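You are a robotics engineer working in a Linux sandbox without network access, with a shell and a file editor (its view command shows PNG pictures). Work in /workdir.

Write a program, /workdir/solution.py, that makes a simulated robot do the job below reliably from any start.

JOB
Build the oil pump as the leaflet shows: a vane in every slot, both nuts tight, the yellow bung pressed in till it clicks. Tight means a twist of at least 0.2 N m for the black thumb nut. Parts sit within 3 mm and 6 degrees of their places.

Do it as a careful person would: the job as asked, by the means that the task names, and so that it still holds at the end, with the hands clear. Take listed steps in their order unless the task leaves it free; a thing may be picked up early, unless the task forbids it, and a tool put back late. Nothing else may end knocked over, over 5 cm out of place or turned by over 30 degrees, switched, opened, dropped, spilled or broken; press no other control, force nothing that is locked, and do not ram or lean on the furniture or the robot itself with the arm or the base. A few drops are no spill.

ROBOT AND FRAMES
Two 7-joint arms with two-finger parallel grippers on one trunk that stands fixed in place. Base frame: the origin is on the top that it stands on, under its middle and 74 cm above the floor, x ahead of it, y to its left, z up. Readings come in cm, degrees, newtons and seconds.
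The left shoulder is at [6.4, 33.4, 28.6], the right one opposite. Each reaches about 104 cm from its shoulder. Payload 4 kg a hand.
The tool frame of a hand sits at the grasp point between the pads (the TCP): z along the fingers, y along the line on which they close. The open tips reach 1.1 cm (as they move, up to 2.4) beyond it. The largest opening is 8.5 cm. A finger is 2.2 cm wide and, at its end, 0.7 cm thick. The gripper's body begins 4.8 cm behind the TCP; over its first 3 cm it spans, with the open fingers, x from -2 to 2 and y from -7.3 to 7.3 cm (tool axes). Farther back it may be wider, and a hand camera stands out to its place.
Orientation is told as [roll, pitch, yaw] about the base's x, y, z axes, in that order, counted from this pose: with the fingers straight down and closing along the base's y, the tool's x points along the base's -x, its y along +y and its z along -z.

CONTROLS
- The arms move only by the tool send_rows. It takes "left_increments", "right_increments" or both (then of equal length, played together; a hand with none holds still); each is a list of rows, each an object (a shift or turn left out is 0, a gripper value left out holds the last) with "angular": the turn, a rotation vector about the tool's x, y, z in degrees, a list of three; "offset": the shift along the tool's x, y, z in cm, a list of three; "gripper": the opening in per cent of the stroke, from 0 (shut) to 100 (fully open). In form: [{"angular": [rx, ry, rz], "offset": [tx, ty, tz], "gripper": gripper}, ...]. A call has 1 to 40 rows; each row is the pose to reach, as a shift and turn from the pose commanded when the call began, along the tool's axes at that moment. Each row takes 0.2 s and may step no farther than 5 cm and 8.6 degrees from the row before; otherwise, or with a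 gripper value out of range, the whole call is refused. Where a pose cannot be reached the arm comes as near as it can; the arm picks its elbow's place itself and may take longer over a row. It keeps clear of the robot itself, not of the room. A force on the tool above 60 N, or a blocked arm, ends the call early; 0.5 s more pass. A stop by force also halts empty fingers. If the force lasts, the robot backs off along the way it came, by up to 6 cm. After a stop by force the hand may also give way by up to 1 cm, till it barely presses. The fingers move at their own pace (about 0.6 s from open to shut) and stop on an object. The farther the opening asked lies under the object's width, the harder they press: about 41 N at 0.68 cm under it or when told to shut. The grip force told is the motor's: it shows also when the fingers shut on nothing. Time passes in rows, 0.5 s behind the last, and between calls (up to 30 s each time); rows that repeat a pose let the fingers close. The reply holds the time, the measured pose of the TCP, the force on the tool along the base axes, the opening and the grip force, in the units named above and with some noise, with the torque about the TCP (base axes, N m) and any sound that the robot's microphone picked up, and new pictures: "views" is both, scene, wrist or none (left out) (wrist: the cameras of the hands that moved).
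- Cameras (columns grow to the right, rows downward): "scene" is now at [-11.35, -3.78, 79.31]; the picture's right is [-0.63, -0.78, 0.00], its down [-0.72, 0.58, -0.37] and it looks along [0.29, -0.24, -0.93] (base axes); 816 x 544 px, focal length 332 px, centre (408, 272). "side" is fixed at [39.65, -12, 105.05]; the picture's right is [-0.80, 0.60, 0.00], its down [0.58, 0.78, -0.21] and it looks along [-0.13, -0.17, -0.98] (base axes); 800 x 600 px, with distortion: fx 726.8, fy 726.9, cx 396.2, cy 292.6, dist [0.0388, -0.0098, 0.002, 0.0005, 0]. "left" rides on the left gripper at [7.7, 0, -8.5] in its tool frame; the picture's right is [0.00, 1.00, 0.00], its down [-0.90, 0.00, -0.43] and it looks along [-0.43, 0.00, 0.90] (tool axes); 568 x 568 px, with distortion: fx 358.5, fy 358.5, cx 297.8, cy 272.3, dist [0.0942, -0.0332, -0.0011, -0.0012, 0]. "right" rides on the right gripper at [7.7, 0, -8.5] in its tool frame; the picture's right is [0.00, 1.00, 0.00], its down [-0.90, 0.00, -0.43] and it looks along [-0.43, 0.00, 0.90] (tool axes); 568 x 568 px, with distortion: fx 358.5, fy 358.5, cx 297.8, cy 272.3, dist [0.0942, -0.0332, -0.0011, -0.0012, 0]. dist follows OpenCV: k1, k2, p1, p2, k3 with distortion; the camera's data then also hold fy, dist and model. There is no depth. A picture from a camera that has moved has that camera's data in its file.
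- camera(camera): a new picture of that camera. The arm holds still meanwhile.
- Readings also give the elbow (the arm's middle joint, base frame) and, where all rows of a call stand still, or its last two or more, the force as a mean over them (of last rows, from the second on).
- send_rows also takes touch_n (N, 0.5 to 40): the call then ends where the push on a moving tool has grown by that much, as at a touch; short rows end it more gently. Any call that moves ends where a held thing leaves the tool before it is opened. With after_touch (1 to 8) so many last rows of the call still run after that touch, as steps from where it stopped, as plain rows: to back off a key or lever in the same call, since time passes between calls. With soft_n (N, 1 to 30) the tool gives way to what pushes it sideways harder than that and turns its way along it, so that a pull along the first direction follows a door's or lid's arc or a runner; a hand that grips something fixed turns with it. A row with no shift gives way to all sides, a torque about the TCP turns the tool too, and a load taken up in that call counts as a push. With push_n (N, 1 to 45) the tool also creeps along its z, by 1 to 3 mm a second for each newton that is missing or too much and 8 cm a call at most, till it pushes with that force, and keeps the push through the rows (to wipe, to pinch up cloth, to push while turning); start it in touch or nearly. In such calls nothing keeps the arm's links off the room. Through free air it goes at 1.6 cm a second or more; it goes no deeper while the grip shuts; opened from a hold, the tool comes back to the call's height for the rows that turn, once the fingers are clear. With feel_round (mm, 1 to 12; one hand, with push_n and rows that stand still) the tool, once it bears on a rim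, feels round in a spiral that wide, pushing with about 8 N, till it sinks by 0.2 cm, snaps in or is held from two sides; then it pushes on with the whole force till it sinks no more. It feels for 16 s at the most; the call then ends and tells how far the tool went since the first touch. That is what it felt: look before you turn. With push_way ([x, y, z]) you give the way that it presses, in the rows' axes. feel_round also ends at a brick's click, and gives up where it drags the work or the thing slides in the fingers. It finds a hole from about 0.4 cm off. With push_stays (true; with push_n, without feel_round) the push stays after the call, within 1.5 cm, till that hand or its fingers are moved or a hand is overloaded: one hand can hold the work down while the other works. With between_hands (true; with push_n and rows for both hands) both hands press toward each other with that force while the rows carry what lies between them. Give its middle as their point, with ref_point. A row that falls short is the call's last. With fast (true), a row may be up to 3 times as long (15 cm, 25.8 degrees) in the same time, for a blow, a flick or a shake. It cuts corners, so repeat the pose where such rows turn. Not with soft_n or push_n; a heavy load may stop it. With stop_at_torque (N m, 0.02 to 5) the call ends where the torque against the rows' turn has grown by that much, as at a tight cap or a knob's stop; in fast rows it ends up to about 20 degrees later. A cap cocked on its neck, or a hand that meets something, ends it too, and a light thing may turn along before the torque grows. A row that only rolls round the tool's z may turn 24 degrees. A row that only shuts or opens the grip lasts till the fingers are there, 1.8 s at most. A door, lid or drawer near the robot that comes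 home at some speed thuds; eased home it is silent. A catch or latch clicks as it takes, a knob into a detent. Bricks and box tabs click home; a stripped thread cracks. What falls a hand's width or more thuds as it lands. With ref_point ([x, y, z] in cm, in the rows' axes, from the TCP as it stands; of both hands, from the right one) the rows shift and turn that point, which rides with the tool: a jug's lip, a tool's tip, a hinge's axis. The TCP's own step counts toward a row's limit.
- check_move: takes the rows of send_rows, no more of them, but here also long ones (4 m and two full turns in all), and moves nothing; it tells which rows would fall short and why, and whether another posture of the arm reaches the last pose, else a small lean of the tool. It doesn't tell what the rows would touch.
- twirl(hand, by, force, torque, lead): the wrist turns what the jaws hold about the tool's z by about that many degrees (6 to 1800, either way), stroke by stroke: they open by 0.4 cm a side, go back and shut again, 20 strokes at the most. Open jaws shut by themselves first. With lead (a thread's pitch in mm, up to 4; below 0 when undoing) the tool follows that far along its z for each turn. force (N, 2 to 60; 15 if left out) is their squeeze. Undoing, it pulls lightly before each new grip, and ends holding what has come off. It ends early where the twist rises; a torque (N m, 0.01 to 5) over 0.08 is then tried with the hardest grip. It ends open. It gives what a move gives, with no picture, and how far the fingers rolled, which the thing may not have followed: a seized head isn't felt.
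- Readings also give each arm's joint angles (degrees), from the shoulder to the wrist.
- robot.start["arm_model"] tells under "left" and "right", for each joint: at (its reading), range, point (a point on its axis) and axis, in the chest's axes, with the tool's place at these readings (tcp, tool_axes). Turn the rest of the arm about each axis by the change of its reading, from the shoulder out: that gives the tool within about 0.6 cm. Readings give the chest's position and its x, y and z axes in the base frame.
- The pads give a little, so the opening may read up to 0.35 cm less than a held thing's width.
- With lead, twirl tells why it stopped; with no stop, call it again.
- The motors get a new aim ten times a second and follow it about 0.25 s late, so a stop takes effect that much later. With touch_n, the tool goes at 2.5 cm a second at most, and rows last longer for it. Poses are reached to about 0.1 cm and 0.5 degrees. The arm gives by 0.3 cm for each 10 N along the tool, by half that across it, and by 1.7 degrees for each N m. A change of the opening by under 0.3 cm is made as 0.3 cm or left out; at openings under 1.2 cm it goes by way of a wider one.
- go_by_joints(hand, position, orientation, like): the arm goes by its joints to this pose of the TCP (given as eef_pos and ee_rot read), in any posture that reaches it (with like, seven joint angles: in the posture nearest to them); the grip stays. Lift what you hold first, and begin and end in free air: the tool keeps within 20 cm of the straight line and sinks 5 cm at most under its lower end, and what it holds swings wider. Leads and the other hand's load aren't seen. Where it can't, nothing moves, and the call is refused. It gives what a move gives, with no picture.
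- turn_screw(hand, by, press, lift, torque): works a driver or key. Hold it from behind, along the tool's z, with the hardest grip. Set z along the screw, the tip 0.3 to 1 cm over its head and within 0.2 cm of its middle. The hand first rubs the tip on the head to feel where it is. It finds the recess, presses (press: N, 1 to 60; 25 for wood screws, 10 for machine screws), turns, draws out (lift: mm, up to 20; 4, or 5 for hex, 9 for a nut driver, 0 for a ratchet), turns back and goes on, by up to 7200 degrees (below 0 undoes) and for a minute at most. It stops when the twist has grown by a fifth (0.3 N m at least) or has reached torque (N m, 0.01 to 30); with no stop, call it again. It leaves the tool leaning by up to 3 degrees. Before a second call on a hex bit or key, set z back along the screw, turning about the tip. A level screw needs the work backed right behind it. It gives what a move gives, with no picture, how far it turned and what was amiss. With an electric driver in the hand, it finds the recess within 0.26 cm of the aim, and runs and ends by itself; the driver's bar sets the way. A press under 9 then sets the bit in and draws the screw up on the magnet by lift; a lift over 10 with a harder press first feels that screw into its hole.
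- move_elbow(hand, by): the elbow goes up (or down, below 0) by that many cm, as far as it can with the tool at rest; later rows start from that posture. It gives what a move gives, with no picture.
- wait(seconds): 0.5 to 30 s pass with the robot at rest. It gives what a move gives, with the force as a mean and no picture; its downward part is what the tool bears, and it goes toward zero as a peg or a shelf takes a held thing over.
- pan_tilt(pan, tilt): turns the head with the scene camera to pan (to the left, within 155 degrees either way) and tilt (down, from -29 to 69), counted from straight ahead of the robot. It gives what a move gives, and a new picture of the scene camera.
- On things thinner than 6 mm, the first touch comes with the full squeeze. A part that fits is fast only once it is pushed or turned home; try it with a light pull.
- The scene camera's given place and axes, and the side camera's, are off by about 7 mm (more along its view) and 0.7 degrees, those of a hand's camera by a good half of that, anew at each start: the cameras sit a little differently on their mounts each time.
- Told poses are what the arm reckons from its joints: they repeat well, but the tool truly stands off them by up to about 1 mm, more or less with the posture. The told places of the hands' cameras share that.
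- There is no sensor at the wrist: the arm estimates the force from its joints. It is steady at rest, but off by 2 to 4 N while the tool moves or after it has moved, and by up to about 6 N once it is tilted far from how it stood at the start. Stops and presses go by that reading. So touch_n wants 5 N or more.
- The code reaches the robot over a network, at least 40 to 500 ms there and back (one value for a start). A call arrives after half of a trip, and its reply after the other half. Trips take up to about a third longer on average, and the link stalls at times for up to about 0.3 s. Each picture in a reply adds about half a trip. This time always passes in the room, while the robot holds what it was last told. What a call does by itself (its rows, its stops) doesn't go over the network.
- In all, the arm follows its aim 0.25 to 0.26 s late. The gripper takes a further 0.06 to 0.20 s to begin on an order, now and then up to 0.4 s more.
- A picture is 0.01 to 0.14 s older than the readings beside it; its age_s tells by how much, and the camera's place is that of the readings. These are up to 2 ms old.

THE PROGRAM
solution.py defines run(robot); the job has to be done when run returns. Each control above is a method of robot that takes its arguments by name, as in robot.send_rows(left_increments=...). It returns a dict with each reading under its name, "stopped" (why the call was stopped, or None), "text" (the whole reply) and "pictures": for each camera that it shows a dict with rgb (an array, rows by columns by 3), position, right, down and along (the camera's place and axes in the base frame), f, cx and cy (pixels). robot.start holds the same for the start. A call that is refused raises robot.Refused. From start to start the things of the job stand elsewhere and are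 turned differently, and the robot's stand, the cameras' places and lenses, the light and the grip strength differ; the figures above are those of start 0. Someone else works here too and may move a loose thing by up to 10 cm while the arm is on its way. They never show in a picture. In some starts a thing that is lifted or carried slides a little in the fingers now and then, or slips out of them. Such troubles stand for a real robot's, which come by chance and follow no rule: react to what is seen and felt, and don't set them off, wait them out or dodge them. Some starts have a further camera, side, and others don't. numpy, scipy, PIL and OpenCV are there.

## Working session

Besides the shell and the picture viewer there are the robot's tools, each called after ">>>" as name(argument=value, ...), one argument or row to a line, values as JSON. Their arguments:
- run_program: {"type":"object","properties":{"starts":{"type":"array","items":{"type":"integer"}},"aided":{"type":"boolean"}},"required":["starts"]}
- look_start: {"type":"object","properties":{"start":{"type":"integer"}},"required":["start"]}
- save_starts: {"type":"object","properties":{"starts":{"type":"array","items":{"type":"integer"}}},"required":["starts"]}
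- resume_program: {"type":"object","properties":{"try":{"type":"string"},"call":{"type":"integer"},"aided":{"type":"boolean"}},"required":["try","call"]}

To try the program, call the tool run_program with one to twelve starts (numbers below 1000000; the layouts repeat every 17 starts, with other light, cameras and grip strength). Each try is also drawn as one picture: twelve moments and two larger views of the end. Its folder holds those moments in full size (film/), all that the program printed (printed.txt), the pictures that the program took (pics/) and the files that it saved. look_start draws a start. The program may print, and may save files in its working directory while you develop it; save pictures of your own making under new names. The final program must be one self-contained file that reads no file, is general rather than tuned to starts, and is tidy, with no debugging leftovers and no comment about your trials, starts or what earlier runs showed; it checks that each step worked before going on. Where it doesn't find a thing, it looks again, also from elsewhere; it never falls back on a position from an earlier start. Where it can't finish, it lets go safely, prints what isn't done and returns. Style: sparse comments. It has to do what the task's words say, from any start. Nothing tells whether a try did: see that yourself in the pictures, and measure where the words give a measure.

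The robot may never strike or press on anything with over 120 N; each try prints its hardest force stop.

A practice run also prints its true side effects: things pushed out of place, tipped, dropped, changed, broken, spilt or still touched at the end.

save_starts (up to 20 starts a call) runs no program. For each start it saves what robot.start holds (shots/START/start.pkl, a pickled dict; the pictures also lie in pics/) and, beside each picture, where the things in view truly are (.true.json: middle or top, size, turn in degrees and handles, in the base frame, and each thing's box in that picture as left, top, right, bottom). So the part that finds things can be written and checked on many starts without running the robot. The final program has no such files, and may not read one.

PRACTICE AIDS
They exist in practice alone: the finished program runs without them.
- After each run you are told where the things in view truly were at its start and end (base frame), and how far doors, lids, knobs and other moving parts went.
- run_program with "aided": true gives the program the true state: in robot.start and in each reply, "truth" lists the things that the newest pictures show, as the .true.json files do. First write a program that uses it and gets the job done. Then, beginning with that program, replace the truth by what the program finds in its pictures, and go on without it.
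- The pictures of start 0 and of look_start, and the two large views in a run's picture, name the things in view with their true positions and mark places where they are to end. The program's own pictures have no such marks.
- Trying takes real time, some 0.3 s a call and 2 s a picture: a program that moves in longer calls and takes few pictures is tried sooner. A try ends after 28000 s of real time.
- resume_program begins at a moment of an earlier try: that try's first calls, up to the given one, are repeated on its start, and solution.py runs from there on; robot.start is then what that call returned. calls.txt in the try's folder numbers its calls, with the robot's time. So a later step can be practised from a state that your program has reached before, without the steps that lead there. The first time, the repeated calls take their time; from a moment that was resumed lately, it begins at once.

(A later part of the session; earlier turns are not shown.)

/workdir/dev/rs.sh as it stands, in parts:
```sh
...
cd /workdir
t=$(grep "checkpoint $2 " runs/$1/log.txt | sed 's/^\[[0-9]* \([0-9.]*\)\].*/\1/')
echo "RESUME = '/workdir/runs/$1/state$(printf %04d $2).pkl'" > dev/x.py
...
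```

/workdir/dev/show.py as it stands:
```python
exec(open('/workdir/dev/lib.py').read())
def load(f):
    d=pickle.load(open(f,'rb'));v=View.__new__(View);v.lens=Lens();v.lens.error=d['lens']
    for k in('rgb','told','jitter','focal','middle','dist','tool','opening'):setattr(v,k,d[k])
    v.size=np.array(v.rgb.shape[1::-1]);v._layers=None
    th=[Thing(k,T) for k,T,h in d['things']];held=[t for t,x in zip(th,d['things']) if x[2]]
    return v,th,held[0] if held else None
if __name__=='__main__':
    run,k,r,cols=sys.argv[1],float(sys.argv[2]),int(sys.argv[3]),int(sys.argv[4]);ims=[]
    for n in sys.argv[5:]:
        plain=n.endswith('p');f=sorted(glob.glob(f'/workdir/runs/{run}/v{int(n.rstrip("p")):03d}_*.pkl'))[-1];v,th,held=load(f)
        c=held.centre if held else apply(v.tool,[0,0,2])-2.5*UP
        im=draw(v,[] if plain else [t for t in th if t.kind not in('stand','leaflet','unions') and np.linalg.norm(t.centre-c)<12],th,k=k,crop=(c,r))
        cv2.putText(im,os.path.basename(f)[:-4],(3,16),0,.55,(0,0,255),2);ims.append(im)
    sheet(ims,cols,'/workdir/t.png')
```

>>> run_program(
  starts=[51,67,52,57,53,55],
)

```text
start 51: the program ran to its end; ended at 1208 s after 479 calls; force stops 0; side effects: none; picture: runs/026_start51/film.png
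truly, at the start (base frame, cm): port plate middle [20.0, -62.5, 2.2], turned 90.0 degrees; port plate middle [11.0, -62.5, 2.2], turned 90.0 degrees; pump rotor middle [9.7, -47.2, 1.2], turned -123.0 degrees; cam ring middle [27.0, -44.1, 1.2], turned -123.0 degrees; pump vane middle [18.5, -15.2, 1.8], turned -180.0 degrees; pump vane middle [18.5, -11.0, 1.8], turned -180.0 degrees; pump vane middle [18.5, -6.8, 1.8], turned -180.0 degrees; pump vane middle [11.0, -15.2, 1.8], turned -180.0 degrees; pump vane middle [11.0, -11.0, 1.8], turned -180.0 degrees; pump vane middle [11.0, -6.8, 1.8], turned -180.0 degrees; pump cover middle [27.4, -23.8, 0.9], turned -55.0 degrees; black thumb nut middle [15.6, -23.2, 0.8], turned -143.0 degrees; black thumb nut middle [30.3, -34.8, 0.8], turned -137.0 degrees; priming bung middle [-4.9, -6.4, 1.0], turned -148.0 degrees
truly, at the end (base frame, cm): port plate middle [16.5, -36.0, 3.1], turned 90.0 degrees; port plate middle [16.5, -36.0, 6.1], turned 90.0 degrees; pump rotor middle [16.5, -36.0, 4.6], turned -90.0 degrees; cam ring middle [16.5, -36.0, 4.6], turned 90.0 degrees; pump vane middle [17.8, -36.8, 4.6], turned 149.0 degrees; pump vane middle [17.9, -35.3, 4.6], turned -151.0 degrees; pump vane middle [15.2, -35.2, 4.6], turned 147.0 degrees; pump vane middle [15.2, -36.8, 4.6], turned -150.0 degrees; pump vane middle [16.5, -37.6, 4.6], turned 91.0 degrees; pump vane middle [16.5, -34.5, 4.6], turned 90.0 degrees; pump cover middle [16.5, -36.0, 7.2], turned -90.0 degrees; black thumb nut middle [16.5, -32.0, 8.3], turned 121.0 degrees; black thumb nut middle [16.5, -40.0, 8.3], turned 31.0 degrees; priming bung middle [16.5, -36.0, 8.2], turned -119.0 degrees; spares box right side middle [30.9, 33.3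, 0.2], turned to 0.0 degrees (shut 90.0, open 0.0); spares box right back ear middle [30.9, 43.2, 0.2], turned to 0.0 degrees (shut 90.0, open 0.0)
truly, parts that move: spares box right front ear turns from 90 (shut) to 0 (open) degrees: -0 at the start, -0 to -0 on the way, -0 at the end; spares box inner wall turns from 90 (shut) to 0 (open) degrees: 0 at the start, 0 to 0 on the way, 0 at the end; spares box wall top turns from 90 (shut) to 0 (open) degrees: -0 at the start, -0 to -0 on the way, -0 at the end; spares box lid turns from 90 (shut) to 0 (open) degrees: 0 at the start, 0 to 0 on the way, 0 at the end; spares box right lid wing turns from 90 (shut) to 0 (open) degrees: 0 at the start, 0 to 0 on the way, 0 at the end; spares box left lid wing turns from 90 (shut) to 0 (open) degrees: 0 at the start, 0 to 0 on the way, 0 at the end; spares box lid flap turns from 90 (shut) to 0 (open) degrees: 0 at the start, 0 to 0 on the way, 0 at the end; spares box right back ear turns from 90 (shut) to 0 (open) degrees: 0 at the start, 0 to 0 on the way, 0 at the end

start 67: the program ran to its end; ended at 1297 s after 528 calls; force stops 0; side effects: none; picture: runs/026_start67/film.png
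truly, at the start (base frame, cm): port plate middle [20.0, -62.5, 2.2], turned 90.0 degrees; port plate middle [11.0, -62.5, 2.2], turned 90.0 degrees; pump rotor middle [25.7, -27.9, 1.2], turned -8.0 degrees; cam ring middle [22.7, -48.0, 1.2], turned -62.0 degrees; pump vane middle [18.5, -15.2, 1.8], turned -180.0 degrees; pump vane middle [18.5, -11.0, 1.8], turned -180.0 degrees; pump vane middle [18.5, -6.8, 1.8], turned -180.0 degrees; pump vane middle [11.0, -15.2, 1.8], turned -180.0 degrees; pump vane middle [11.0, -11.0, 1.8], turned -180.0 degrees; pump vane middle [11.0, -6.8, 1.8], turned -180.0 degrees; pump cover middle [5.3, -16.6, 0.9], turned 98.0 degrees; black thumb nut middle [10.0, -25.6, 0.8], turned 63.0 degrees; black thumb nut middle [24.1, -4.1, 0.8], turned -158.0 degrees; priming bung middle [27.4, -14.0, 1.0], turned -64.0 degrees
truly, at the end (base frame, cm): port plate middle [16.5, -36.0, 3.1], turned 90.0 degrees; port plate middle [16.6, -36.0, 6.1], turned 90.0 degrees; pump rotor middle [16.5, -36.0, 4.6], turned -150.0 degrees; cam ring middle [16.5, -36.0, 4.6], turned -90.0 degrees; pump vane middle [17.8, -36.8, 4.6], turned 150.0 degrees; pump vane middle [17.9, -35.2, 4.6], turned -151.0 degrees; pump vane middle [15.2, -35.2, 4.6], turned 152.0 degrees; pump vane middle [15.2, -36.8, 4.6], turned -150.0 degrees; pump vane middle [16.5, -37.7, 4.6], turned 90.0 degrees; pump vane middle [16.5, -34.4, 4.6], turned 91.0 degrees; pump cover middle [16.5, -36.0, 7.2], turned -90.0 degrees; black thumb nut middle [16.5, -32.0, 8.3], turned -122.0 degrees; black thumb nut middle [16.5, -40.0, 8.3], turned -113.0 degrees; priming bung middle [16.5, -36.0, 8.2], turned 78.0 degrees; spares box right side middle [30.9, 33.3,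 0.2], turned to 0.0 degrees (shut 90.0, open 0.0); spares box right front ear middle [30.9, 23.2, 0.2], turned to -0.0 degrees (shut 90.0, open 0.0)
truly, parts that move: spares box right side turns from 90 (shut) to 0 (open) degrees: 0 at the start, 0 to 0 on the way, 0 at the end; spares box right front ear turns from 90 (shut) to 0 (open) degrees: -0 at the start, -0 to -0 on the way, -0 at the end; spares box inner wall turns from 90 (shut) to 0 (open) degrees: 0 at the start, 0 to 0 on the way, 0 at the end; spares box wall top turns from 90 (shut) to 0 (open) degrees: -0 at the start, -0 to -0 on the way, -0 at the end

start 52: the program ran to its end; ended at 1165 s after 464 calls; force stops 0; side effects: none; picture: runs/026_start52/film.png
truly, at the start (base frame, cm): port plate middle [20.0, -72.5, 2.2], turned 90.0 degrees; port plate middle [11.0, -72.5, 2.2], turned 90.0 degrees; pump rotor middle [31.6, -69.3, 1.2], turned 157.0 degrees; cam ring middle [25.7, -58.5, 1.2], turned -54.0 degrees; pump vane middle [18.5, -25.2, 1.8], turned -180.0 degrees; pump vane middle [18.5, -21.0, 1.8], turned -180.0 degrees; pump vane middle [18.5, -16.8, 1.8], turned -180.0 degrees; pump vane middle [11.0, -25.2, 1.8], turned -180.0 degrees; pump vane middle [11.0, -21.0, 1.8], turned -180.0 degrees; pump vane middle [11.0, -16.8, 1.8], turned -180.0 degrees; pump cover middle [8.6, -45.0, 0.9], turned -57.0 degrees; black thumb nut middle [22.5, -31.6, 0.8], turned -63.0 degrees; black thumb nut middle [36.7, -51.2, 0.8], turned 13.0 degrees; priming bung middle [35.6, -38.4, 1.0], turned -159.0 degrees; spares box right front ear middle [30.9, 13.2, 0.2], turned to -0.0 degrees (shut 90.0, open 0.0); spares box inner wall middle [21.0, 8.3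, 0.2], turned to 0.0 degrees (shut 90.0, open 0.0)
truly, at the end (base frame, cm): port plate middle [16.5, -45.9, 6.1], turned -90.0 degrees; port plate middle [16.5, -46.0, 3.1], turned 90.0 degrees; pump rotor middle [16.5, -46.0, 4.6], turned 90.0 degrees; cam ring middle [16.5, -46.0, 4.6], turned -90.0 degrees; pump cover middle [16.5, -46.0, 7.2], turned 90.0 degrees; black thumb nut middle [16.5, -50.0, 8.3], turned -175.0 degrees; black thumb nut middle [16.5, -42.0, 8.3], turned 156.0 degrees; priming bung middle [16.5, -46.0, 8.2], turned 26.0 degrees; spares box right back ear middle [30.9, 33.2, 0.2], turned to 0.0 degrees (shut 90.0, open 0.0); spares box right side middle [30.9, 23.3, 0.2], turned to 0.0 degrees (shut 90.0, open 0.0); spares box right lid wing middle [29.9, 43.0, 0.2], turned to 0.0 degrees (shut 90.0, open 0.0); spares box back wall middle [21.0, 33.3, 0.2], turned to -0.0 degrees (shut 90.0, open 0.0); spares box middle [21.0, 23.3, 0.2], turned 0.0 degrees; spares box lid middle [21.0, 42.7, 0.2], turned to 0.0 degrees (shut 90.0, open 0.0)
truly, parts that move: spares box right front ear turns from 90 (shut) to 0 (open) degrees: -0 at the start, -0 to -0 on the way, -0 at the end; spares box inner wall turns from 90 (shut) to 0 (open) degrees: 0 at the start, 0 to 0 on the way, 0 at the end; spares box right back ear turns from 90 (shut) to 0 (open) degrees: 0 at the start, 0 to 0 on the way, 0 at the end; spares box right side turns from 90 (shut) to 0 (open) degrees: 0 at the start, 0 to 0 on the way, 0 at the end; spares box wall top turns from 90 (shut) to 0 (open) degrees: -0 at the start, -0 to -0 on the way, -0 at the end; spares box left front ear turns from 90 (shut) to 0 (open) degrees: -0 at the start, -0 to -0 on the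 way, -0 at the end; spares box right lid wing turns from 90 (shut) to 0 (open) degrees: 0 at the start, 0 to 0 on the way, 0 at the end; spares box back wall turns from 90 (shut) to 0 (open) degrees: -0 at the start, -0 to -0 on the way, -0 at the end

start 57: the program ran to its end; ended at 1072 s after 444 calls; force stops 0; side effects: none; picture: runs/026_start57/film.png
truly, at the start (base frame, cm): port plate middle [15.0, 77.5, 2.2], turned -90.0 degrees; port plate middle [24.0, 77.5, 2.2], turned -90.0 degrees; pump rotor middle [1.8, 68.9, 1.2], turned -143.0 degrees; cam ring middle [27.7, 54.2, 1.2], turned 167.0 degrees; pump vane middle [16.5, 30.2, 1.8], turned 0.0 degrees; pump vane middle [16.5, 26.0, 1.8], turned 0.0 degrees; pump vane middle [16.5, 21.8, 1.8], turned 0.0 degrees; pump vane middle [24.0, 30.2, 1.8], turned 0.0 degrees; pump vane middle [24.0, 26.0, 1.8], turned 0.0 degrees; pump vane middle [24.0, 21.8, 1.8], turned 0.0 degrees; pump cover middle [9.1, 43.1, 0.9], turned 4.0 degrees; black thumb nut middle [5.7, 53.7, 0.8], turned 25.0 degrees; black thumb nut middle [23.3, 38.8, 0.8], turned 92.0 degrees; priming bung middle [32.9, 21.1, 1.0], turned 144.0 degrees; pump leaflet middle [49.1, 48.3, 13.3], turned -87.0 degrees; pen pot middle [52.0, 13.0, 4.9], turned -90.0 degrees
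truly, at the end (base frame, cm): port plate middle [18.5, 51.0, 6.1], turned 90.0 degrees; port plate middle [18.5, 51.0, 3.1], turned 90.0 degrees; pump rotor middle [18.5, 51.0, 4.6], turned 90.0 degrees; cam ring middle [18.5, 51.0, 4.6], turned -90.0 degrees; pump vane middle [18.5, 49.5, 4.6], turned 89.0 degrees; pump vane middle [19.8, 50.2, 4.6], turned -30.0 degrees; pump vane middle [19.8, 51.8, 4.6], turned 31.0 degrees; pump vane middle [18.5, 52.6, 4.6], turned 88.0 degrees; pump vane middle [17.2, 50.3, 4.6], turned 29.0 degrees; pump cover middle [18.5, 51.0, 7.2], turned 90.0 degrees; black thumb nut middle [18.5, 55.0, 8.3], turned -103.0 degrees; black thumb nut middle [18.5, 47.0, 8.3], turned 7.0 degrees; priming bung middle [18.5, 51.0, 8.2], turned 172.0 degrees; box leaflet middle [44.9, -25.0, 13.3], turned -90.0 degrees; pump leaflet middle [49.1, 48.3, 13.3], turned -87.0 degrees; spares box left back ear middle [23.9, -28.2, 0.2], turned to 0.0 degrees (shut 90.0, open 0.0)
truly, parts that move: spares box left back ear turns from 90 (shut) to 0 (open) degrees: 0 at the start, 0 to 0 on the way, 0 at the end; spares box inner wall turns from 90 (shut) to 0 (open) degrees: 0 at the start, 0 to 0 on the way, 0 at the end; spares box wall top turns from 90 (shut) to 0 (open) degrees: -0 at the start, -0 to -0 on the way, -0 at the end; spares box left front ear turns from 90 (shut) to 0 (open) degrees: -0 at the start, -0 to -0 on the way, -0 at the end

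start 53: the program ran to its end; ended at 1263 s after 460 calls; force stops 0; side effects: none; picture: runs/026_start53/film.png
truly, at the start (base frame, cm): port plate middle [15.0, 77.5, 2.2], turned -90.0 degrees; port plate middle [24.0, 77.5, 2.2], turned -90.0 degrees; pump rotor middle [20.2, 40.9, 1.2], turned 177.0 degrees; cam ring middle [8.8, 64.5, 1.2], turned 120.0 degrees; pump vane middle [16.5, 30.2, 1.8], turned 0.0 degrees; pump vane middle [16.5, 26.0, 1.8], turned 0.0 degrees; pump vane middle [16.5, 21.8, 1.8], turned 0.0 degrees; pump vane middle [24.0, 30.2, 1.8], turned 0.0 degrees; pump vane middle [24.0, 26.0, 1.8], turned 0.0 degrees; pump vane middle [24.0, 21.8, 1.8], turned 0.0 degrees; pump cover middle [2.2, 46.8, 0.9], turned -172.0 degrees; black thumb nut middle [20.3, 62.9, 0.8], turned 54.0 degrees; black thumb nut middle [20.2, 32.0, 0.8], turned -172.0 degrees; priming bung middle [6.9, 21.0, 1.0], turned -158.0 degrees; pen pot middle [52.0, 13.0, 4.9], turned -90.0 degrees; spares box left front ear middle [23.9, -8.2, 0.2], turned to -0.0 degrees (shut 90.0, open 0.0)
truly, at the end (base frame, cm): port plate middle [18.5, 51.0, 3.1], turned 90.0 degrees; port plate middle [18.5, 51.0, 6.1], turned 90.0 degrees; pump rotor middle [18.5, 51.0, 4.6], turned -90.0 degrees; cam ring middle [18.5, 51.0, 4.6], turned 90.0 degrees; pump vane middle [17.1, 51.8, 4.6], turned 151.0 degrees; pump vane middle [18.5, 52.5, 4.6], turned 90.0 degrees; pump vane middle [19.8, 50.2, 4.6], turned -30.0 degrees; pump vane middle [19.8, 51.8, 4.6], turned 28.0 degrees; pump vane middle [17.1, 50.2, 4.6], turned 30.0 degrees; pump vane middle [18.5, 49.4, 4.6], turned 89.0 degrees; pump cover middle [18.5, 51.0, 7.2], turned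 90.0 degrees; black thumb nut middle [18.5, 55.0, 8.3], turned -170.0 degrees; black thumb nut middle [18.5, 47.0, 8.3], turned 151.0 degrees; priming bung middle [18.5, 51.0, 8.2], turned -133.0 degrees; box leaflet middle [44.9, -25.0, 13.3], turned -90.0 degrees; pump leaflet middle [47.6, 50.5, 13.3], turned -83.0 degrees
truly, parts that move: spares box left front ear turns from 90 (shut) to 0 (open) degrees: -0 at the start, -0 to -0 on the way, -0 at the end; spares box left side turns from 90 (shut) to 0 (open) degrees: 0 at the start, 0 to 0 on the way, 0 at the end; spares box inner wall turns from 90 (shut) to 0 (open) degrees: 0 at the start, 0 to 0 on the way, 0 at the end; spares box wall top turns from 90 (shut) to 0 (open) degrees: -0 at the start, -0 to -0 on the way, -0 at the end

start 55: the program ran to its end; ended at 1464 s after 549 calls; force stops 0; side effects: none; picture: runs/026_start55/film.png
truly, at the start (base frame, cm): port plate middle [20.0, -72.5, 2.2], turned 90.0 degrees; port plate middle [11.0, -72.5, 2.2], turned 90.0 degrees; pump rotor middle [8.7, -52.7, 1.2], turned 46.0 degrees; cam ring middle [30.8, -73.6, 1.2], turned 82.0 degrees; pump vane middle [18.5, -25.2, 1.8], turned -180.0 degrees; pump vane middle [18.5, -21.0, 1.8], turned -180.0 degrees; pump vane middle [18.5, -16.8, 1.8], turned -180.0 degrees; pump vane middle [11.0, -25.2, 1.8], turned -180.0 degrees; pump vane middle [11.0, -21.0, 1.8], turned -180.0 degrees; pump vane middle [11.0, -16.8, 1.8], turned -180.0 degrees; pump cover middle [16.6, -58.6, 0.9], turned 97.0 degrees; black thumb nut middle [17.6, -11.4, 0.8], turned 80.0 degrees; black thumb nut middle [25.7, -32.7, 0.8], turned -42.0 degrees; priming bung middle [28.3,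 -38.7, 1.0], turned -138.0 degrees; spares box right front ear middle [30.9, 13.2, 0.2], turned to -0.0 degrees (shut 90.0, open 0.0); pump leaflet middle [-13.4, -39.8, 13.3], turned 98.0 degrees
truly, at the end (base frame, cm): port plate middle [16.5, -46.0, 6.1], turned -90.0 degrees; port plate middle [16.5, -46.0, 3.1], turned 90.0 degrees; pump rotor middle [16.5, -46.0, 4.6], turned 30.0 degrees; cam ring middle [16.5, -46.0, 4.6], turned -90.0 degrees; pump vane middle [15.2, -45.2, 4.6], turned 149.0 degrees; pump vane middle [16.6, -44.4, 4.6], turned 90.0 degrees; pump vane middle [16.5, -47.6, 4.6], turned 90.0 degrees; pump vane middle [17.9, -45.2, 4.6], turned -150.0 degrees; pump vane middle [17.9, -46.8, 4.6], turned 150.0 degrees; pump vane middle [15.2, -46.8, 4.6], turned -152.0 degrees; pump cover middle [16.5, -46.0, 7.2], turned 90.0 degrees; black thumb nut middle [16.5, -50.0, 8.3], turned 143.0 degrees; black thumb nut middle [16.5, -42.0, 8.3], turned 63.0 degrees; priming bung middle [16.5, -46.0, 8.2], turned -165.0 degrees; spares box right side middle [30.9, 23.3, 0.2], turned to 0.0 degrees (shut 90.0, open 0.0); spares box middle [21.0, 23.3, 0.2], turned 0.0 degrees
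truly, parts that move: spares box right front ear turns from 90 (shut) to 0 (open) degrees: -0 at the start, -0 to -0 on the way, -0 at the end; spares box right side turns from 90 (shut) to 0 (open) degrees: 0 at the start, 0 to 0 on the way, 0 at the end; spares box inner wall turns from 90 (shut) to 0 (open) degrees: 0 at the start, 0 to 0 on the way, 0 at the end; spares box wall top turns from 90 (shut) to 0 (open) degrees: -0 at the start, -0 to -0 on the way, -0 at the end; spares box left front ear turns from 90 (shut) to 0 (open) degrees: -0 at the start, -0 to -0 on the way, -0 at the end; spares box right back ear turns from 90 (shut) to 0 (open) degrees: 0 at the start, 0 to 0 on the way, 0 at the end
```

```bash
cd /workdir; for s in 51 67 52 57 53 55; do echo "-- $s: vanes seen $(grep -c 'sight.*vane True' runs/026_start$s/log.txt) clicks $(grep -c 'heard.*\(snap\|click\)' runs/026_start$s/log.txt) $(grep 'end cpu' runs/026_start$s/log.txt)"; grep '\*\* recover\|relay \|drag \|heard' runs/026_start$s/log.txt | sed 's/ [0-9]*\] \*\* recover//;s/the //;s/\[//' | cut -c1-110| tr '\n' ';'; echo; done; cat dev/show3.py | head -20; for s in 52 57; do grep "sight.*vane" runs/026_start$s/log.txt | tail -1 | cut -c1-40; done
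```

```text
-- 51: vanes seen 6 clicks 1 [479 1208] end cpu 53 fitted 14
444 1124]   relay True;444 bung has been moved into the open;474 1194]    call send_rows stopped:  ['heard: snap'] F [ 1.1 -2.3 23.8] M [ 0.34 -0.23  0.03];
-- 67: vanes seen 6 clicks 1 [528 1297] end cpu 81 fitted 14
199 vane slipped out of the fingers;476 bung slipped out of the fingers;522 1283]    call send_rows stopped:  ['heard: snap'] F [ 6.5 -1.9 18.1] M [0.14 0.21 0.74];
-- 52: vanes seen 6 clicks 1 [464 1165] end cpu 48 fitted 14
459 1151]    call send_rows stopped:  ['heard: snap'] F [-0.8  3.  25.1] M [-0.3  -0.21 -0.01];
-- 57: vanes seen 6 clicks 1 [444 1072] end cpu 47 fitted 14
439 1059]    call send_rows stopped:  ['heard: snap'] F [-1.5 -1.9 24.2] M [ 0.3   0.02 -0.07];
-- 53: vanes seen 6 clicks 1 [460 1262] end cpu 50 fitted 14
246 cover slipped out of the fingers;455 1248]    call send_rows stopped:  ['heard: snap'] F [-2.6 -2.7 19.8] M [ 0.12  0.02 -0.03];
-- 55: vanes seen 6 clicks 1 [549 1464] end cpu 76 fitted 14
100 vane slipped out of the fingers;214 vane slipped out of the fingers;306 cover couldn't be gripped;348 nut slipped out of the fingers;544 1449]    call send_rows stopped:  ['heard: snap'] F [ 1.5  1.3 24. ] M [0.14 0.21 0.24];
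exec(open('/workdir/dev/show.py').read().split("if __name__")[0])
# show3.py half_cm cols run:n,n... : plain crops round the pump's top
h,cols=float(sys.argv[1]),int(sys.argv[2]);ims=[]
for a in sys.argv[3:]:
    run,ns=a.split(':')
    run=glob.glob(f'/workdir/runs/{run.replace("_","_start")}')[0]
    for n in ns.split(','):
        f=sorted(glob.glob(f'{run}/v{int(n):03d}_*.pkl'))[-1];v,th,held=load(f)
        c=apply([t for t in th if t.kind=='body'][0].T,[0,0,5.8]);uv=v.project(c);r=h*v.focal[0]/np.linalg.norm(c-v.T[:3,3])
        k=150/r;im=cv2.warpAffine(v.rgb[...,::-1],np.array([[k,0,150-k*uv[0]],[0,k,150-k*uv[1]]]),(300,300),flags=cv2.INTER_CUBIC)
        ang=np.degrees(np.arccos(unit(v.T[:3,3]-c)[2]))
        cv2.putText(im,a.split(':')[0][4:]+' '+os.path.basename(f)[1:-4]+f' {ang:.0f}',(3,16),0,.5,(0,0,255),2);ims.append(im)
sheet(ims,cols,'/workdir/t.png')
[219 476]   sight 37 vane True 0.41 [0. 
[214 460]   sight 37 vane True 0.56 [0. 
```

```bash
cd /workdir && ls && ls dev src && wc -l src/*.py && python3 dev/show3.py 4 2 026_52:37 026_57:37
```

```text
dev
pics
runs
shots
solution.py
src
start0
summ.py
t.png
t1.png
t2.png
t3.png
dev:
ba0.py
base0.py
chaos.py
draw.py
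ed.py
fake.py
fit3.pkl
fit5.pkl
fit6.pkl
k0.py
lg.sh
lib.py
mk.sh
mont.py
ortho0.py
rs.sh
show.py
show2.py
show3.py
survey0.py
t10.py
t11.py
t12.py
t13.py
t13.sh
t4.py
t5.py
t6.py
t7.py
t8.py
t9.py
tail.py
x.py
x1.py
x2.py
x3.py
x4.py
xb.py

src:
a_geom.py
b_kin.py
c_shapes.py
d_vision.py
e_arm.py
f_find.py
f_spot.py
g_plan.py
h_bench.py
i_job.py
j_job.py
   133 src/a_geom.py
    70 src/b_kin.py
   276 src/c_shapes.py
   253 src/d_vision.py
   282 src/e_arm.py
   162 src/f_find.py
   187 src/f_spot.py
   299 src/g_plan.py
   294 src/h_bench.py
   215 src/i_job.py
   269 src/j_job.py
  2440 total
```

View /workdir/t.png

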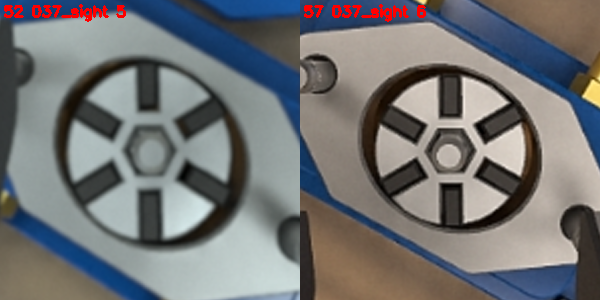

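```bash
cd /workdir && cat src/a_geom.py src/b_kin.py src/c_shapes.py
```

```text
"""Builds the oil pump: port plate, rotor, cam ring, six vanes, port plate, cover, two thumb nuts, bung.

Lengths are in cm and angles in degrees. A pose is a 4x4 matrix in the robot's base frame.
"""
import contextlib
import functools
import itertools
import re

import cv2
import numpy as np
from scipy import ndimage, spatial
from scipy.spatial.transform import Rotation

UP = np.array([0., 0., 1.])
DOWN = np.diag([-1., 1., -1.])


class Trouble(Exception):
    """A step didn't work; it may be tried again."""


class Refusal(Trouble):
    """The robot wouldn't make a move."""


class Blocked(Trouble):
    """No way through free air was found."""


class Missing(Trouble):
    """A search didn't find a part."""


class Lost(Trouble):
    """A part has left the fingers, or isn't where it was last seen."""

    def __init__(self, part, how):
        super().__init__(f'the {part.kind} {how}')
        self.part = part


def unit(v):
    v = np.asarray(v, float)
    return v / np.maximum(np.linalg.norm(v, axis=-1, keepdims=True), 1e-12)


def about(axis, angle):
    """Rotation matrices about a main axis (0, 1 or 2); the angle may be an array."""
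    a = np.radians(angle)
    R = np.zeros(np.shape(a) + (3, 3))
    i, j = (axis + 1) % 3, (axis + 2) % 3
    R[..., axis, axis] = 1
    R[..., i, i] = R[..., j, j] = np.cos(a)
    R[..., j, i] = np.sin(a)
    R[..., i, j] = -np.sin(a)
    return R


def turn(vector):
    return Rotation.from_rotvec(np.array(vector, float), degrees=True).as_matrix()


def turn_of(R):
    return Rotation.from_matrix(R).as_rotvec(degrees=True)


def pose(p=(0, 0, 0), R=np.eye(3)):
    p, R = np.asarray(p, float), np.asarray(R, float)
    T = np.zeros(np.broadcast_shapes(p.shape[:-1], R.shape[:-2]) + (4, 4))
    T[..., :3, :3], T[..., :3, 3], T[..., 3, 3] = R, p, 1
    return T


def flat(x, y, z=0., yaw=0.):
    return pose([x, y, z], about(2, yaw))


def inv(T):
    R = np.swapaxes(T[..., :3, :3], -1, -2)
    return pose(-(R @ T[..., :3, 3:])[..., 0], R)


def apply(T, points):
    return np.asarray(points, float) @ np.swapaxes(T[..., :3, :3], -1, -2) + (
        T[..., None, :3, 3] if np.ndim(points) > 1 else T[..., :3, 3])


def shifted(T, d):
    T = np.array(T)
    T[..., :3, 3] += d
    return T


def swung(T, centre, angle):
    """The pose turned about the vertical through a point."""
    return pose(centre) @ pose(R=about(2, angle)) @ pose(-np.asarray(centre)) @ T


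def gap(A, B):
    return np.linalg.norm(A[:3, 3] - B[:3, 3]), np.linalg.norm(turn_of(A[:3, :3].T @ B[:3, :3]))


def between(A, B, share):
    share = np.asarray(share, float)[..., None]
    return pose(A[:3, 3] + share * (B[:3, 3] - A[:3, 3]), A[:3, :3] @ turn(share * turn_of(A[:3, :3].T @ B[:3, :3])))


def wrap(a, period=360.):
    return (a + period / 2) % period - period / 2


def heading(v):
    return np.degrees(np.arctan2(v[..., 1], v[..., 0]))


def yaw_of(T):
    return heading(T[..., :3, 0])


def tilt_of(T):
    return np.degrees(np.arccos(np.clip(T[..., 2, 2], -1, 1)))


def leaning(toward, lean):
    """Tool axes with the wrist leaning toward a heading, level jaws and the camera on the upper side."""
    return about(2, toward) @ about(1, lean) @ DOWN


def pairs(*values):
    return [g.ravel() for g in np.meshgrid(*values, indexing='ij')]


class Chain:
    """Kinematics of one arm, from the model that the robot gives."""

    def __init__(self, model, chest):
        point, axis, tcp = np.array(model['point'], float), unit(model['axis']), np.array(model['tcp'], float)
        for i, angle in enumerate(model['at']):
            R = turn(-angle * axis[i])
            point[i + 1:] = (point[i + 1:] - point[i]) @ R.T + point[i]
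            axis[i + 1:] = axis[i + 1:] @ R.T
            tcp = R @ (tcp - point[i]) + point[i]
        self.sign = np.sign(axis[:, 1] + axis[:, 2])
        self.shoulder = np.array([point[0, 0], point[0, 1], point[1, 2]]) + chest
        self.side = point[2, 1] - point[0, 1], point[6, 1] - point[2, 1]
        self.upper, self.fore, self.hand = point[3, 2] - point[1, 2], point[5, 2] - point[3, 2], tcp[2] - point[5, 2]
        self.low, self.high = np.array(model['range'], float).T

    def frames(self, q):
        """Poses of shoulder, elbow, wrist and tool."""
        a = np.moveaxis(np.asarray(q, float) * self.sign, -1, 0)
        shoulder = pose(self.shoulder, about(2, a[0]) @ about(1, a[1]))
        elbow = shoulder @ pose([0, self.side[0], self.upper], about(2, a[2]) @ about(1, a[3]))
        elbow = elbow @ pose([0, self.side[1], 0])
        wrist = elbow @ pose([0, 0, self.fore], about(2, a[4]) @ about(1, a[5]))
        return shoulder, elbow, wrist, wrist @ pose([0, 0, self.hand], about(2, a[6] + 180))

    def tool(self, q):
        return self.frames(q)[3]

    def solve(self, T, swivel):
        """Elbow-up joint angles for tool poses, given joint 3; nan if out of reach."""
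        (a, b), l1, l2 = self.side, self.upper, self.fore
        w = T[..., :3, 3] - self.hand * T[..., :3, 2] - self.shoulder
        q3 = np.radians(swivel * self.sign[2]) + 0 * w[..., 0]
        A, B = 2 * l1 * l2, 2 * a * l2 * np.sin(q3)
        C = (w ** 2).sum(-1) - a * a - b * b - l1 * l1 - l2 * l2 - 2 * a * b * np.cos(q3)
        with np.errstate(invalid='ignore'):
            q4 = np.arctan2(B, A) + np.arccos(C / np.hypot(A, B))
            x = l2 * np.sin(q4) * np.cos(q3) - b * np.sin(q3)
            y = a + l2 * np.sin(q4) * np.sin(q3) + b * np.cos(q3)
            out = np.sqrt(w[..., 0] ** 2 + w[..., 1] ** 2 - y * y)
        q2 = np.arctan2(out, w[..., 2]) - np.arctan2(x, l1 + l2 * np.cos(q4))
        q1 = np.arctan2(w[..., 1], w[..., 0]) - np.arctan2(y, out)
        arm = np.degrees([q1, q2, q3, q4])
        R = about(2, arm[0]) @ about(1, arm[1]) @ about(2, arm[2]) @ about(1, arm[3])
        M = np.swapaxes(R, -1, -2) @ T[..., :3, :3]
        wrist = np.degrees([np.arctan2(M[..., 1, 2], M[..., 0, 2]), np.arccos(np.clip(M[..., 2, 2], -1, 1)),
                            np.arctan2(-M[..., 2, 1], M[..., 2, 0])])
        return wrap(np.moveaxis(np.concatenate([arm, wrist]), 0, -1) * self.sign)

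    def slack(self, q):
        """Degrees left to the nearest joint limit."""
        return np.nan_to_num(np.minimum(q - self.low, self.high - q).min(-1), nan=-99)

    def jacobian(self, q):
        T = self.tool(np.vstack([q, q + 0.01 * np.eye(7)]))
        shift = T[1:, :3, 3] - T[0, :3, 3]
        return np.hstack([shift, turn_of(T[1:, :3, :3] @ T[0, :3, :3].T)]).T / 0.01

    def follow(self, q, poses):
        """Joint angles along a path of tool poses, each reached with the least joint motion."""
        path = []
        for T in poses:
            for _ in range(3):
                now, J = self.tool(q), self.jacobian(q)
                miss = np.concatenate([T[:3, 3] - now[:3, 3], turn_of(T[:3, :3] @ now[:3, :3].T)])
                q = q + J.T @ np.linalg.solve(J @ J.T + 1e-4 * np.eye(6), miss)
            path.append(q)


class Solid:
    """A convex body: its face planes, and points along its edges with the faces that meet there."""

    def __init__(self, corners, step=0.25):
        hull = spatial.ConvexHull(corners)
        self.corners = hull.points[hull.vertices]
        self.planes = np.unique(hull.equations.round(4), axis=0)
        self.low, self.high = self.corners.min(0), self.corners.max(0)
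        self.centre = (self.low + self.high) / 2
        self.radius = np.linalg.norm(self.corners - self.centre, axis=1).max()
        edges = []
        for i, k in zip(*np.nonzero(hull.neighbors > np.arange(len(hull.neighbors))[:, None])):
            n1, n2 = hull.equations[i, :3], hull.equations[hull.neighbors[i, k], :3]
            if n1 @ n2 < 0.9995:
                edges.append(edge(*hull.points[np.delete(hull.simplices[i], k)], n1, n2, step))
        self.edges = np.vstack(edges)

    def distance(self, points):
        return (points @ self.planes[:, :3].T + self.planes[:, 3]).max(-1)

    def hides(self, eye, points):
        start = self.planes[:, :3] @ eye + self.planes[:, 3] + 0.01
        rate = (points - eye) @ self.planes[:, :3].T
        t = -start / np.where(abs(rate) < 1e-9, 1e-9, rate)
        enter, leave = np.where(rate < 0, t, 0).max(1), np.where(rate >= 0, t, 1).min(1)
        return (np.minimum(leave, 1) - enter) * np.linalg.norm(points - eye, axis=1) > 0.02


def edge(a, b, n1, n2, step=0.25):
    """Rows of point, direction, two face normals, length and whether the edge shows as a crease."""
    length = np.linalg.norm(b - a)
    n = max(1, round(length / step))
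    crease = n1 is n2 or n1 @ n2 < 0.3 or (n1 @ n2 < 0.8 and min(abs(n1[2]), abs(n2[2])) < 0.1 < n1[2] + n2[2])
    rest = np.concatenate([(b - a) / length, n1, n2, [length / n, crease]])
    return np.hstack([a + np.outer((np.arange(n) + 0.5) / n, b - a), np.tile(rest, (n, 1))])


def mark(outline, z, face=1, closed=True):
    points, normal = np.c_[outline, np.full(len(outline), z)], UP * face
    ends = zip(points, np.roll(points, -1, 0)) if closed else zip(points, points[1:])
    return np.vstack([edge(a, b, normal, normal) for a, b in ends])


def circle(r, centre=(0, 0), n=24, start=0., end=360.):
    a = np.radians(np.linspace(start, end, n, endpoint=end - start < 360))
    return np.c_[np.cos(a), np.sin(a)] * r + centre


def rounded(length, width, r, centre=(0, 0)):
    signs = (1, 1), (-1, 1), (-1, -1), (1, -1)
    return np.vstack([circle(r, (sx * (length / 2 - r), sy * (width / 2 - r)), 5, 90 * i, 90 * i + 90)
                      for i, (sx, sy) in enumerate(signs)]) + centre


def spun(points, angle):
    return points @ about(2, angle)[:2, :2].T


def prism(outline, low, high, bevel=0., step=0.25):
    side = unit(np.roll(outline, -1, 0) - outline) @ [[0, -1], [1, 0]]
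    out = side + np.roll(side, 1, 0)
    inset = outline - bevel * out / (out * side).sum(1, keepdims=True)
    rings = (inset, low), (outline, low + bevel), (outline, high - bevel), (inset, high)
    return Solid(np.vstack([np.c_[xy, np.full(len(xy), z)] for xy, z in rings]), step)


def box(low, high, T=np.eye(4), step=0.25):
    return Solid(apply(T, list(itertools.product(*zip(low, high)))), step)


def rod(a, b, r, step=2.):
    along = unit(np.subtract(b, a))
    u = unit(np.cross(along, [0.3, 0.9, 0.1]))
    rim = circle(r, n=16) @ [u, np.cross(along, u)]
    return Solid(np.vstack([rim + a, rim + b]), step)


class Shape:
    """A thing's solids, the marks on its faces, and spots that show its colour."""

    def __init__(self, solids, marks=(), spots=(), core=()):
        edges = np.vstack([s.edges for s in solids])
        for solid in core:
            edges = edges[solid.distance(edges[:, :3] * (1, 1, 0) + solid.centre) > -0.01]
        self.edges = np.vstack([edges, *marks])
        self.solids, self.spots = [*solids, *core], np.array(spots, float).reshape(-1, 3)
        self.corners = np.vstack([s.corners for s in solids])
        self.low, self.high = self.corners.min(0), self.corners.max(0)
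        self.centre = (self.low + self.high) / 2
        self.radius = np.linalg.norm(self.corners - self.centre, axis=1).max()
        points = np.vstack([self.corners, self.edges[:, :3]])
        self.cloud = points[np.unique((points / 0.3).round(), axis=0, return_index=True)[1]]


STUD = 4.0
DECK = 2.8
STUD_TOP = 8.38
SHAFT_TOP = 6.75
PIN_TOP = 1.9
RACK_FLOOR = 0.6
RACK_TOP = 1.4
RACK_PITCH = 4.2
SLOT = 1.56
BOTH = -1, 1
SIX = range(0, 360, 60)


def flange():
    half = np.vstack([[[2.12, -2.69]], circle(1.09, (STUD, 0), 9, -56, 56), [[2.12, 2.69]]])
    return np.vstack([half, -half])


def hexagon(r):
    return circle(r, n=6, start=30, end=390)


def eyes(r):
    return [circle(r, (s * STUD, 0), 16) for s in BOTH]


def at(points, z):
    return np.c_[points, np.full(len(points), z)]


def on_faces(outlines, height):
    return [mark(o, z, face) for o in outlines for z, face in ((height, 1), (0, -1))]


def make_shapes():
    cheeks = [(sx * x, sy * y) for x, y in ((2.9, 0.9), (2.3, 1.9), (3.2, 1.3)) for sx in BOTH for sy in BOTH]
    kidneys = [mark(arc * (sx, sy), 0.6, closed=False) for sx in BOTH for sy in BOTH
               for arc in (circle(1.82, n=6, start=26, end=62), circle(1.39, n=6, start=62, end=26))]
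    slot_end = np.array([[0.9, -0.3], [0.9, 0.3]])
    lobe = np.vstack([slot_end[1:], circle(2., n=7, start=8.63, end=51.37), spun(slot_end[:1], 60)])
    board = prism(rounded(5.65, 5.65, 0.1), 0, 0.8)
    return {
        'body': Shape(
            [prism(rounded(14, 8.4, 0.7), 0, 0.8, 0.1), prism(rounded(10.8, 6.2, 0.8), 0.8, DECK, 0.12),
             prism(circle(0.63, n=16), DECK, DECK + 0.6), prism(hexagon(0.577), DECK + 0.6, DECK + 3),
             prism(circle(0.46, n=16), DECK + 2.7, SHAFT_TOP, 0.15)]
            + [prism(outline, DECK - 0.3, STUD_TOP, 0.09) for outline in eyes(0.39)]
            + [prism(circle(0.55, (sx * 6.2, sy * 3.4), 6), 0.8, 1.18) for sx in BOTH for sy in BOTH],
            [mark(outline, STUD_TOP) for outline in eyes(0.3)] + [mark(circle(0.31, n=16), SHAFT_TOP)],
            at(np.array(cheeks) * 1.4, DECK)),
        'unions': Shape([rod((s * 3.4, -3.1, 1.75), (s * 3.4, -5.1, 1.75), 0.6, 0.25) for s in BOTH],
                        spots=[(s * 3.4, y, 2.37) for s in BOTH for y in (-3.9, -4.3, -4.7)]),
        'plate': Shape([prism(flange(), 0, 0.6)], on_faces(eyes(0.53) + [circle(0.73)], 0.6) + kidneys, at(cheeks, 0.6)),
        'ring': Shape([prism(flange(), 0, 2.4)], on_faces(eyes(0.52) + [circle((2.53, 2.19), n=48)], 2.4),
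                      np.vstack([at(cheeks, 2.4), at(cheeks, 0), at([(x, s * 2.71) for x in (-1, 0, 1) for s in BOTH], 1.2)])),
        'cover': Shape([prism(flange(), 0, 1.32, 0.1), prism(circle(1.39), 1.02, 1.72, 0.05)],
                       on_faces(eyes(0.51), 1.32) + [mark(circle(0.53), 1.72)],
                       np.vstack([at(cheeks, 1.32), at(cheeks, 0), at([(x, s * 2.71) for x in (-1, 0, 1) for s in BOTH], 0.7)])),
        'rotor': Shape([prism(spun(lobe, a), 0, 2.4) for a in SIX],
                       on_faces([hexagon(0.63)], 2.4) + [mark(spun(slot_end, a), 2.4, closed=False) for a in SIX],
                       np.vstack([at(hexagon(1.5), 2.4), at(hexagon(1.5), 0), at(hexagon(2.02), 1.2)]),
                       [prism(hexagon(1.04), 0, 2.4)]),
        'vane': Shape([prism(np.array([[1, 1], [-1, 1], [-1, -1], [1, -1]]) * (0.53, 0.25), 0, 2.3, step=0.12)],
                      spots=[(x, 0, z) for x in (-0.2, 0, 0.2) for z in (1.7, 2, 2.2)]),
        'nut': Shape([prism(circle(1.29, n=32), 0.48, 1.5), prism(circle(0.8), 0, 0.48)], on_faces([circle(0.47, n=16)], 1.5),
                     np.vstack([at(circle(0.85, n=8), 1.5), at(circle(1.05, n=8), 0.48), at(circle(1.31, n=8), 1)])),
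        'bung': Shape([prism(circle(0.98), 0.96, 2), prism(circle(0.48, n=16), 0, 0.96)],
                      spots=np.vstack([at(circle(0.5, n=6), 2), at(circle(1., n=8), 1.5), at(circle(0.3, n=3), 0)])),
        'rack': Shape([prism(rounded(12.62, 3.6, 0.3), 0, RACK_TOP)]
                      + [prism(circle(0.28, (s * 5.65, 0), 6), RACK_TOP, RACK_TOP + 0.2) for s in BOTH],
                      spots=at([(x, y) for x in (-2.1, 2.1) for y in (-1, 0, 1)], RACK_TOP)),
        'block': Shape([prism(rounded(4.8, 3.6, 0.3), 0, 1.4)], [mark(circle(0.6), 1.4)],
                       at([(x, y) for x in (-1.2, 1.2) for y in (-1.1, 1.1)], 1.4)),
        'stand': Shape([board, prism(circle(1.1, n=12), 0.8, PIN_TOP)]),
        'board': Shape([board]),
        'pot': Shape([Solid(np.vstack([at(circle(3.3, n=32), 0), at(circle(4., n=32), 9.8)]), 0.5)],
                     spots=at(circle(4.05, n=16), 9.7)),
        'leaflet': Shape([Solid([(s * 21, y, z) for s in BOTH for y, z in ((-9.65, 0), (5.8, 26.5), (9.65, 0))], 1.)],
                         spots=[(x, -9.68 + 0.583 * z, z) for x, z in zip(*pairs((-20.3, 20.3), range(1, 26, 3)))]
                         + [(x, -9.4, 0.5) for x in range(-18, 19, 3)]),
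        'print': Shape([box((-21, -9.65, 0), (21, 5.8, 26.5), step=9)],
                       spots=[(x, -9.7 + 0.583 * z, z) for x, z in zip(*pairs(range(-19, 20, 2), np.arange(1, 23, 1.5)))]),
    }


SHAPES = make_shapes()


def tip_reach(opening):
    """How far the finger tips reach beyond the TCP."""
    return np.sqrt(5.72 ** 2 - (opening / 2 - 0.55) ** 2) - 3.32


class Hand:
    """The gripper at one opening, as boxes in the tool frame."""
    known = {}

    def __init__(self, opening):
        y, tip = opening / 2, tip_reach(opening)
        crank = np.array([5.4 + 0.11 * opening, -6.3 - 0.27 * opening])
        boxes = []

        def link(a, b, half_x, r):
            a, b = np.array(a), np.array(b)
            R = about(0, np.degrees(np.arctan2(b[1] - a[1], b[0] - a[0])))
            boxes.append((pose([0, *(a + b) / 2], R), [half_x, np.linalg.norm(b - a) / 2 + 0.7 * r, r]))

        def block(x0, x1, y0, y1, z0, z1):
            boxes.append((pose([(x0 + x1) / 2, (y0 + y1) / 2, (z0 + z1) / 2]), [(x1 - x0) / 2, abs(y1 - y0) / 2, (z1 - z0) / 2]))

        for s in (1, -1):
            block(-1.1, 1.1, s * y, s * (y + 0.65), tip - 3.75, tip)
        for s in (1, -1):
            block(-1.1, 1.1, s * (y + 0.5), s * (y + 1.25), tip - 4.3, tip - 0.7)
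            link((s * (y + 0.7), tip - 4.45), (s * 1.3, -7.7), 1.95, 0.65)
            link((s * (y + 0.8), tip - 4.5), (s * (y + 2.6), tip - 5.1), 1.35, 0.6)
            link((s * (y + 2.55), tip - 5.1), (s * crank[0], crank[1]), 1.35, 0.65)
            link((s * crank[0], crank[1]), (s * 3, -8.4), 0.8, 0.6)
        block(-2, 2, -2.2, 2.2, -7, -4.8)
        block(-2, 2, -3.8, 3.8, -9.5, -6.5)
        block(-3.6, 3.6, -3.6, 3.6, -24, -9.3)
        block(-5.8, -3.6, -1.7, 1.7, -12.5, -8.2)
        block(3.6, 8.3, -4.7, 4.7, -16.2, -13.8)
        boxes.append((pose([8.15, 0, -9.75], about(1, -25.6)), [1.55, 1.4, 1.25]))
        self.poses, self.half = np.array([b[0] for b in boxes]), np.array([b[1] for b in boxes])
        self.solids = [box(-h, h, T, 1.) for T, h in zip(self.poses, self.half)]
        points = np.vstack([np.vstack([s.corners, s.edges[:, :3]]) for s in self.solids])
        self.cloud = points[np.unique((points / 0.5).round(), axis=0, return_index=True)[1]]
        self.pads = Shape([box(-h, h, T) for T, h in zip(self.poses[:2], self.half[:2])])
        self.front = Shape(self.solids[:14])

    @classmethod
    def at(cls, opening):
        key = round(float(np.clip(opening, 0, 8.5)) * 20)
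        if key not in cls.known:
            cls.known[key] = cls(key / 20)
        return cls.known[key]


def box_distance(poses, half, points):
    """Distance of each point (columns) from each box (rows)."""
    over = abs((points - poses[:, None, :3, 3]) @ poses[:, :3, :3]) - half[:, None]
    return np.linalg.norm(np.maximum(over, 0), axis=2) + np.minimum(over.max(2), 0)


def line_distance(points, a, b):
    along = b - a
    share = np.clip(((points - a) * along).sum(-1) / (along * along).sum(-1), 0, 1)
    return np.linalg.norm(points - a - share[..., None] * along, axis=-1)


class Thing:
    def __init__(self, kind, T, shape=None):
        self.kind, self.T, self.score = kind, T, 0.
        self.misses, self.askew = 0, False
        self.shape = shape or SHAPES[kind]

    @property
    def centre(self):
        return apply(self.T, self.shape.centre)

    @property
    def bottom(self):
        return apply(self.T, self.shape.corners)[:, 2].min()

    def distance(self, points, within=3.):
        """How near the nearest of these points comes."""
        points, least = apply(inv(self.T), points), within
        points = points[((points > self.shape.low - within) & (points < self.shape.high + within)).all(1)]
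        for solid in self.shape.solids if len(points) else ():
            near = points[((points > solid.low - least) & (points < solid.high + least)).all(1)]
            if len(near):
                least = min(least, solid.distance(near).min())
        return least

    def clearance(self, other, within=3.):
        if np.linalg.norm(self.centre - other.centre) > self.shape.radius + other.shape.radius + within:
            return within
        return min(self.distance(apply(other.T, other.shape.cloud), within),
                   other.distance(apply(self.T, self.shape.cloud), within))
```

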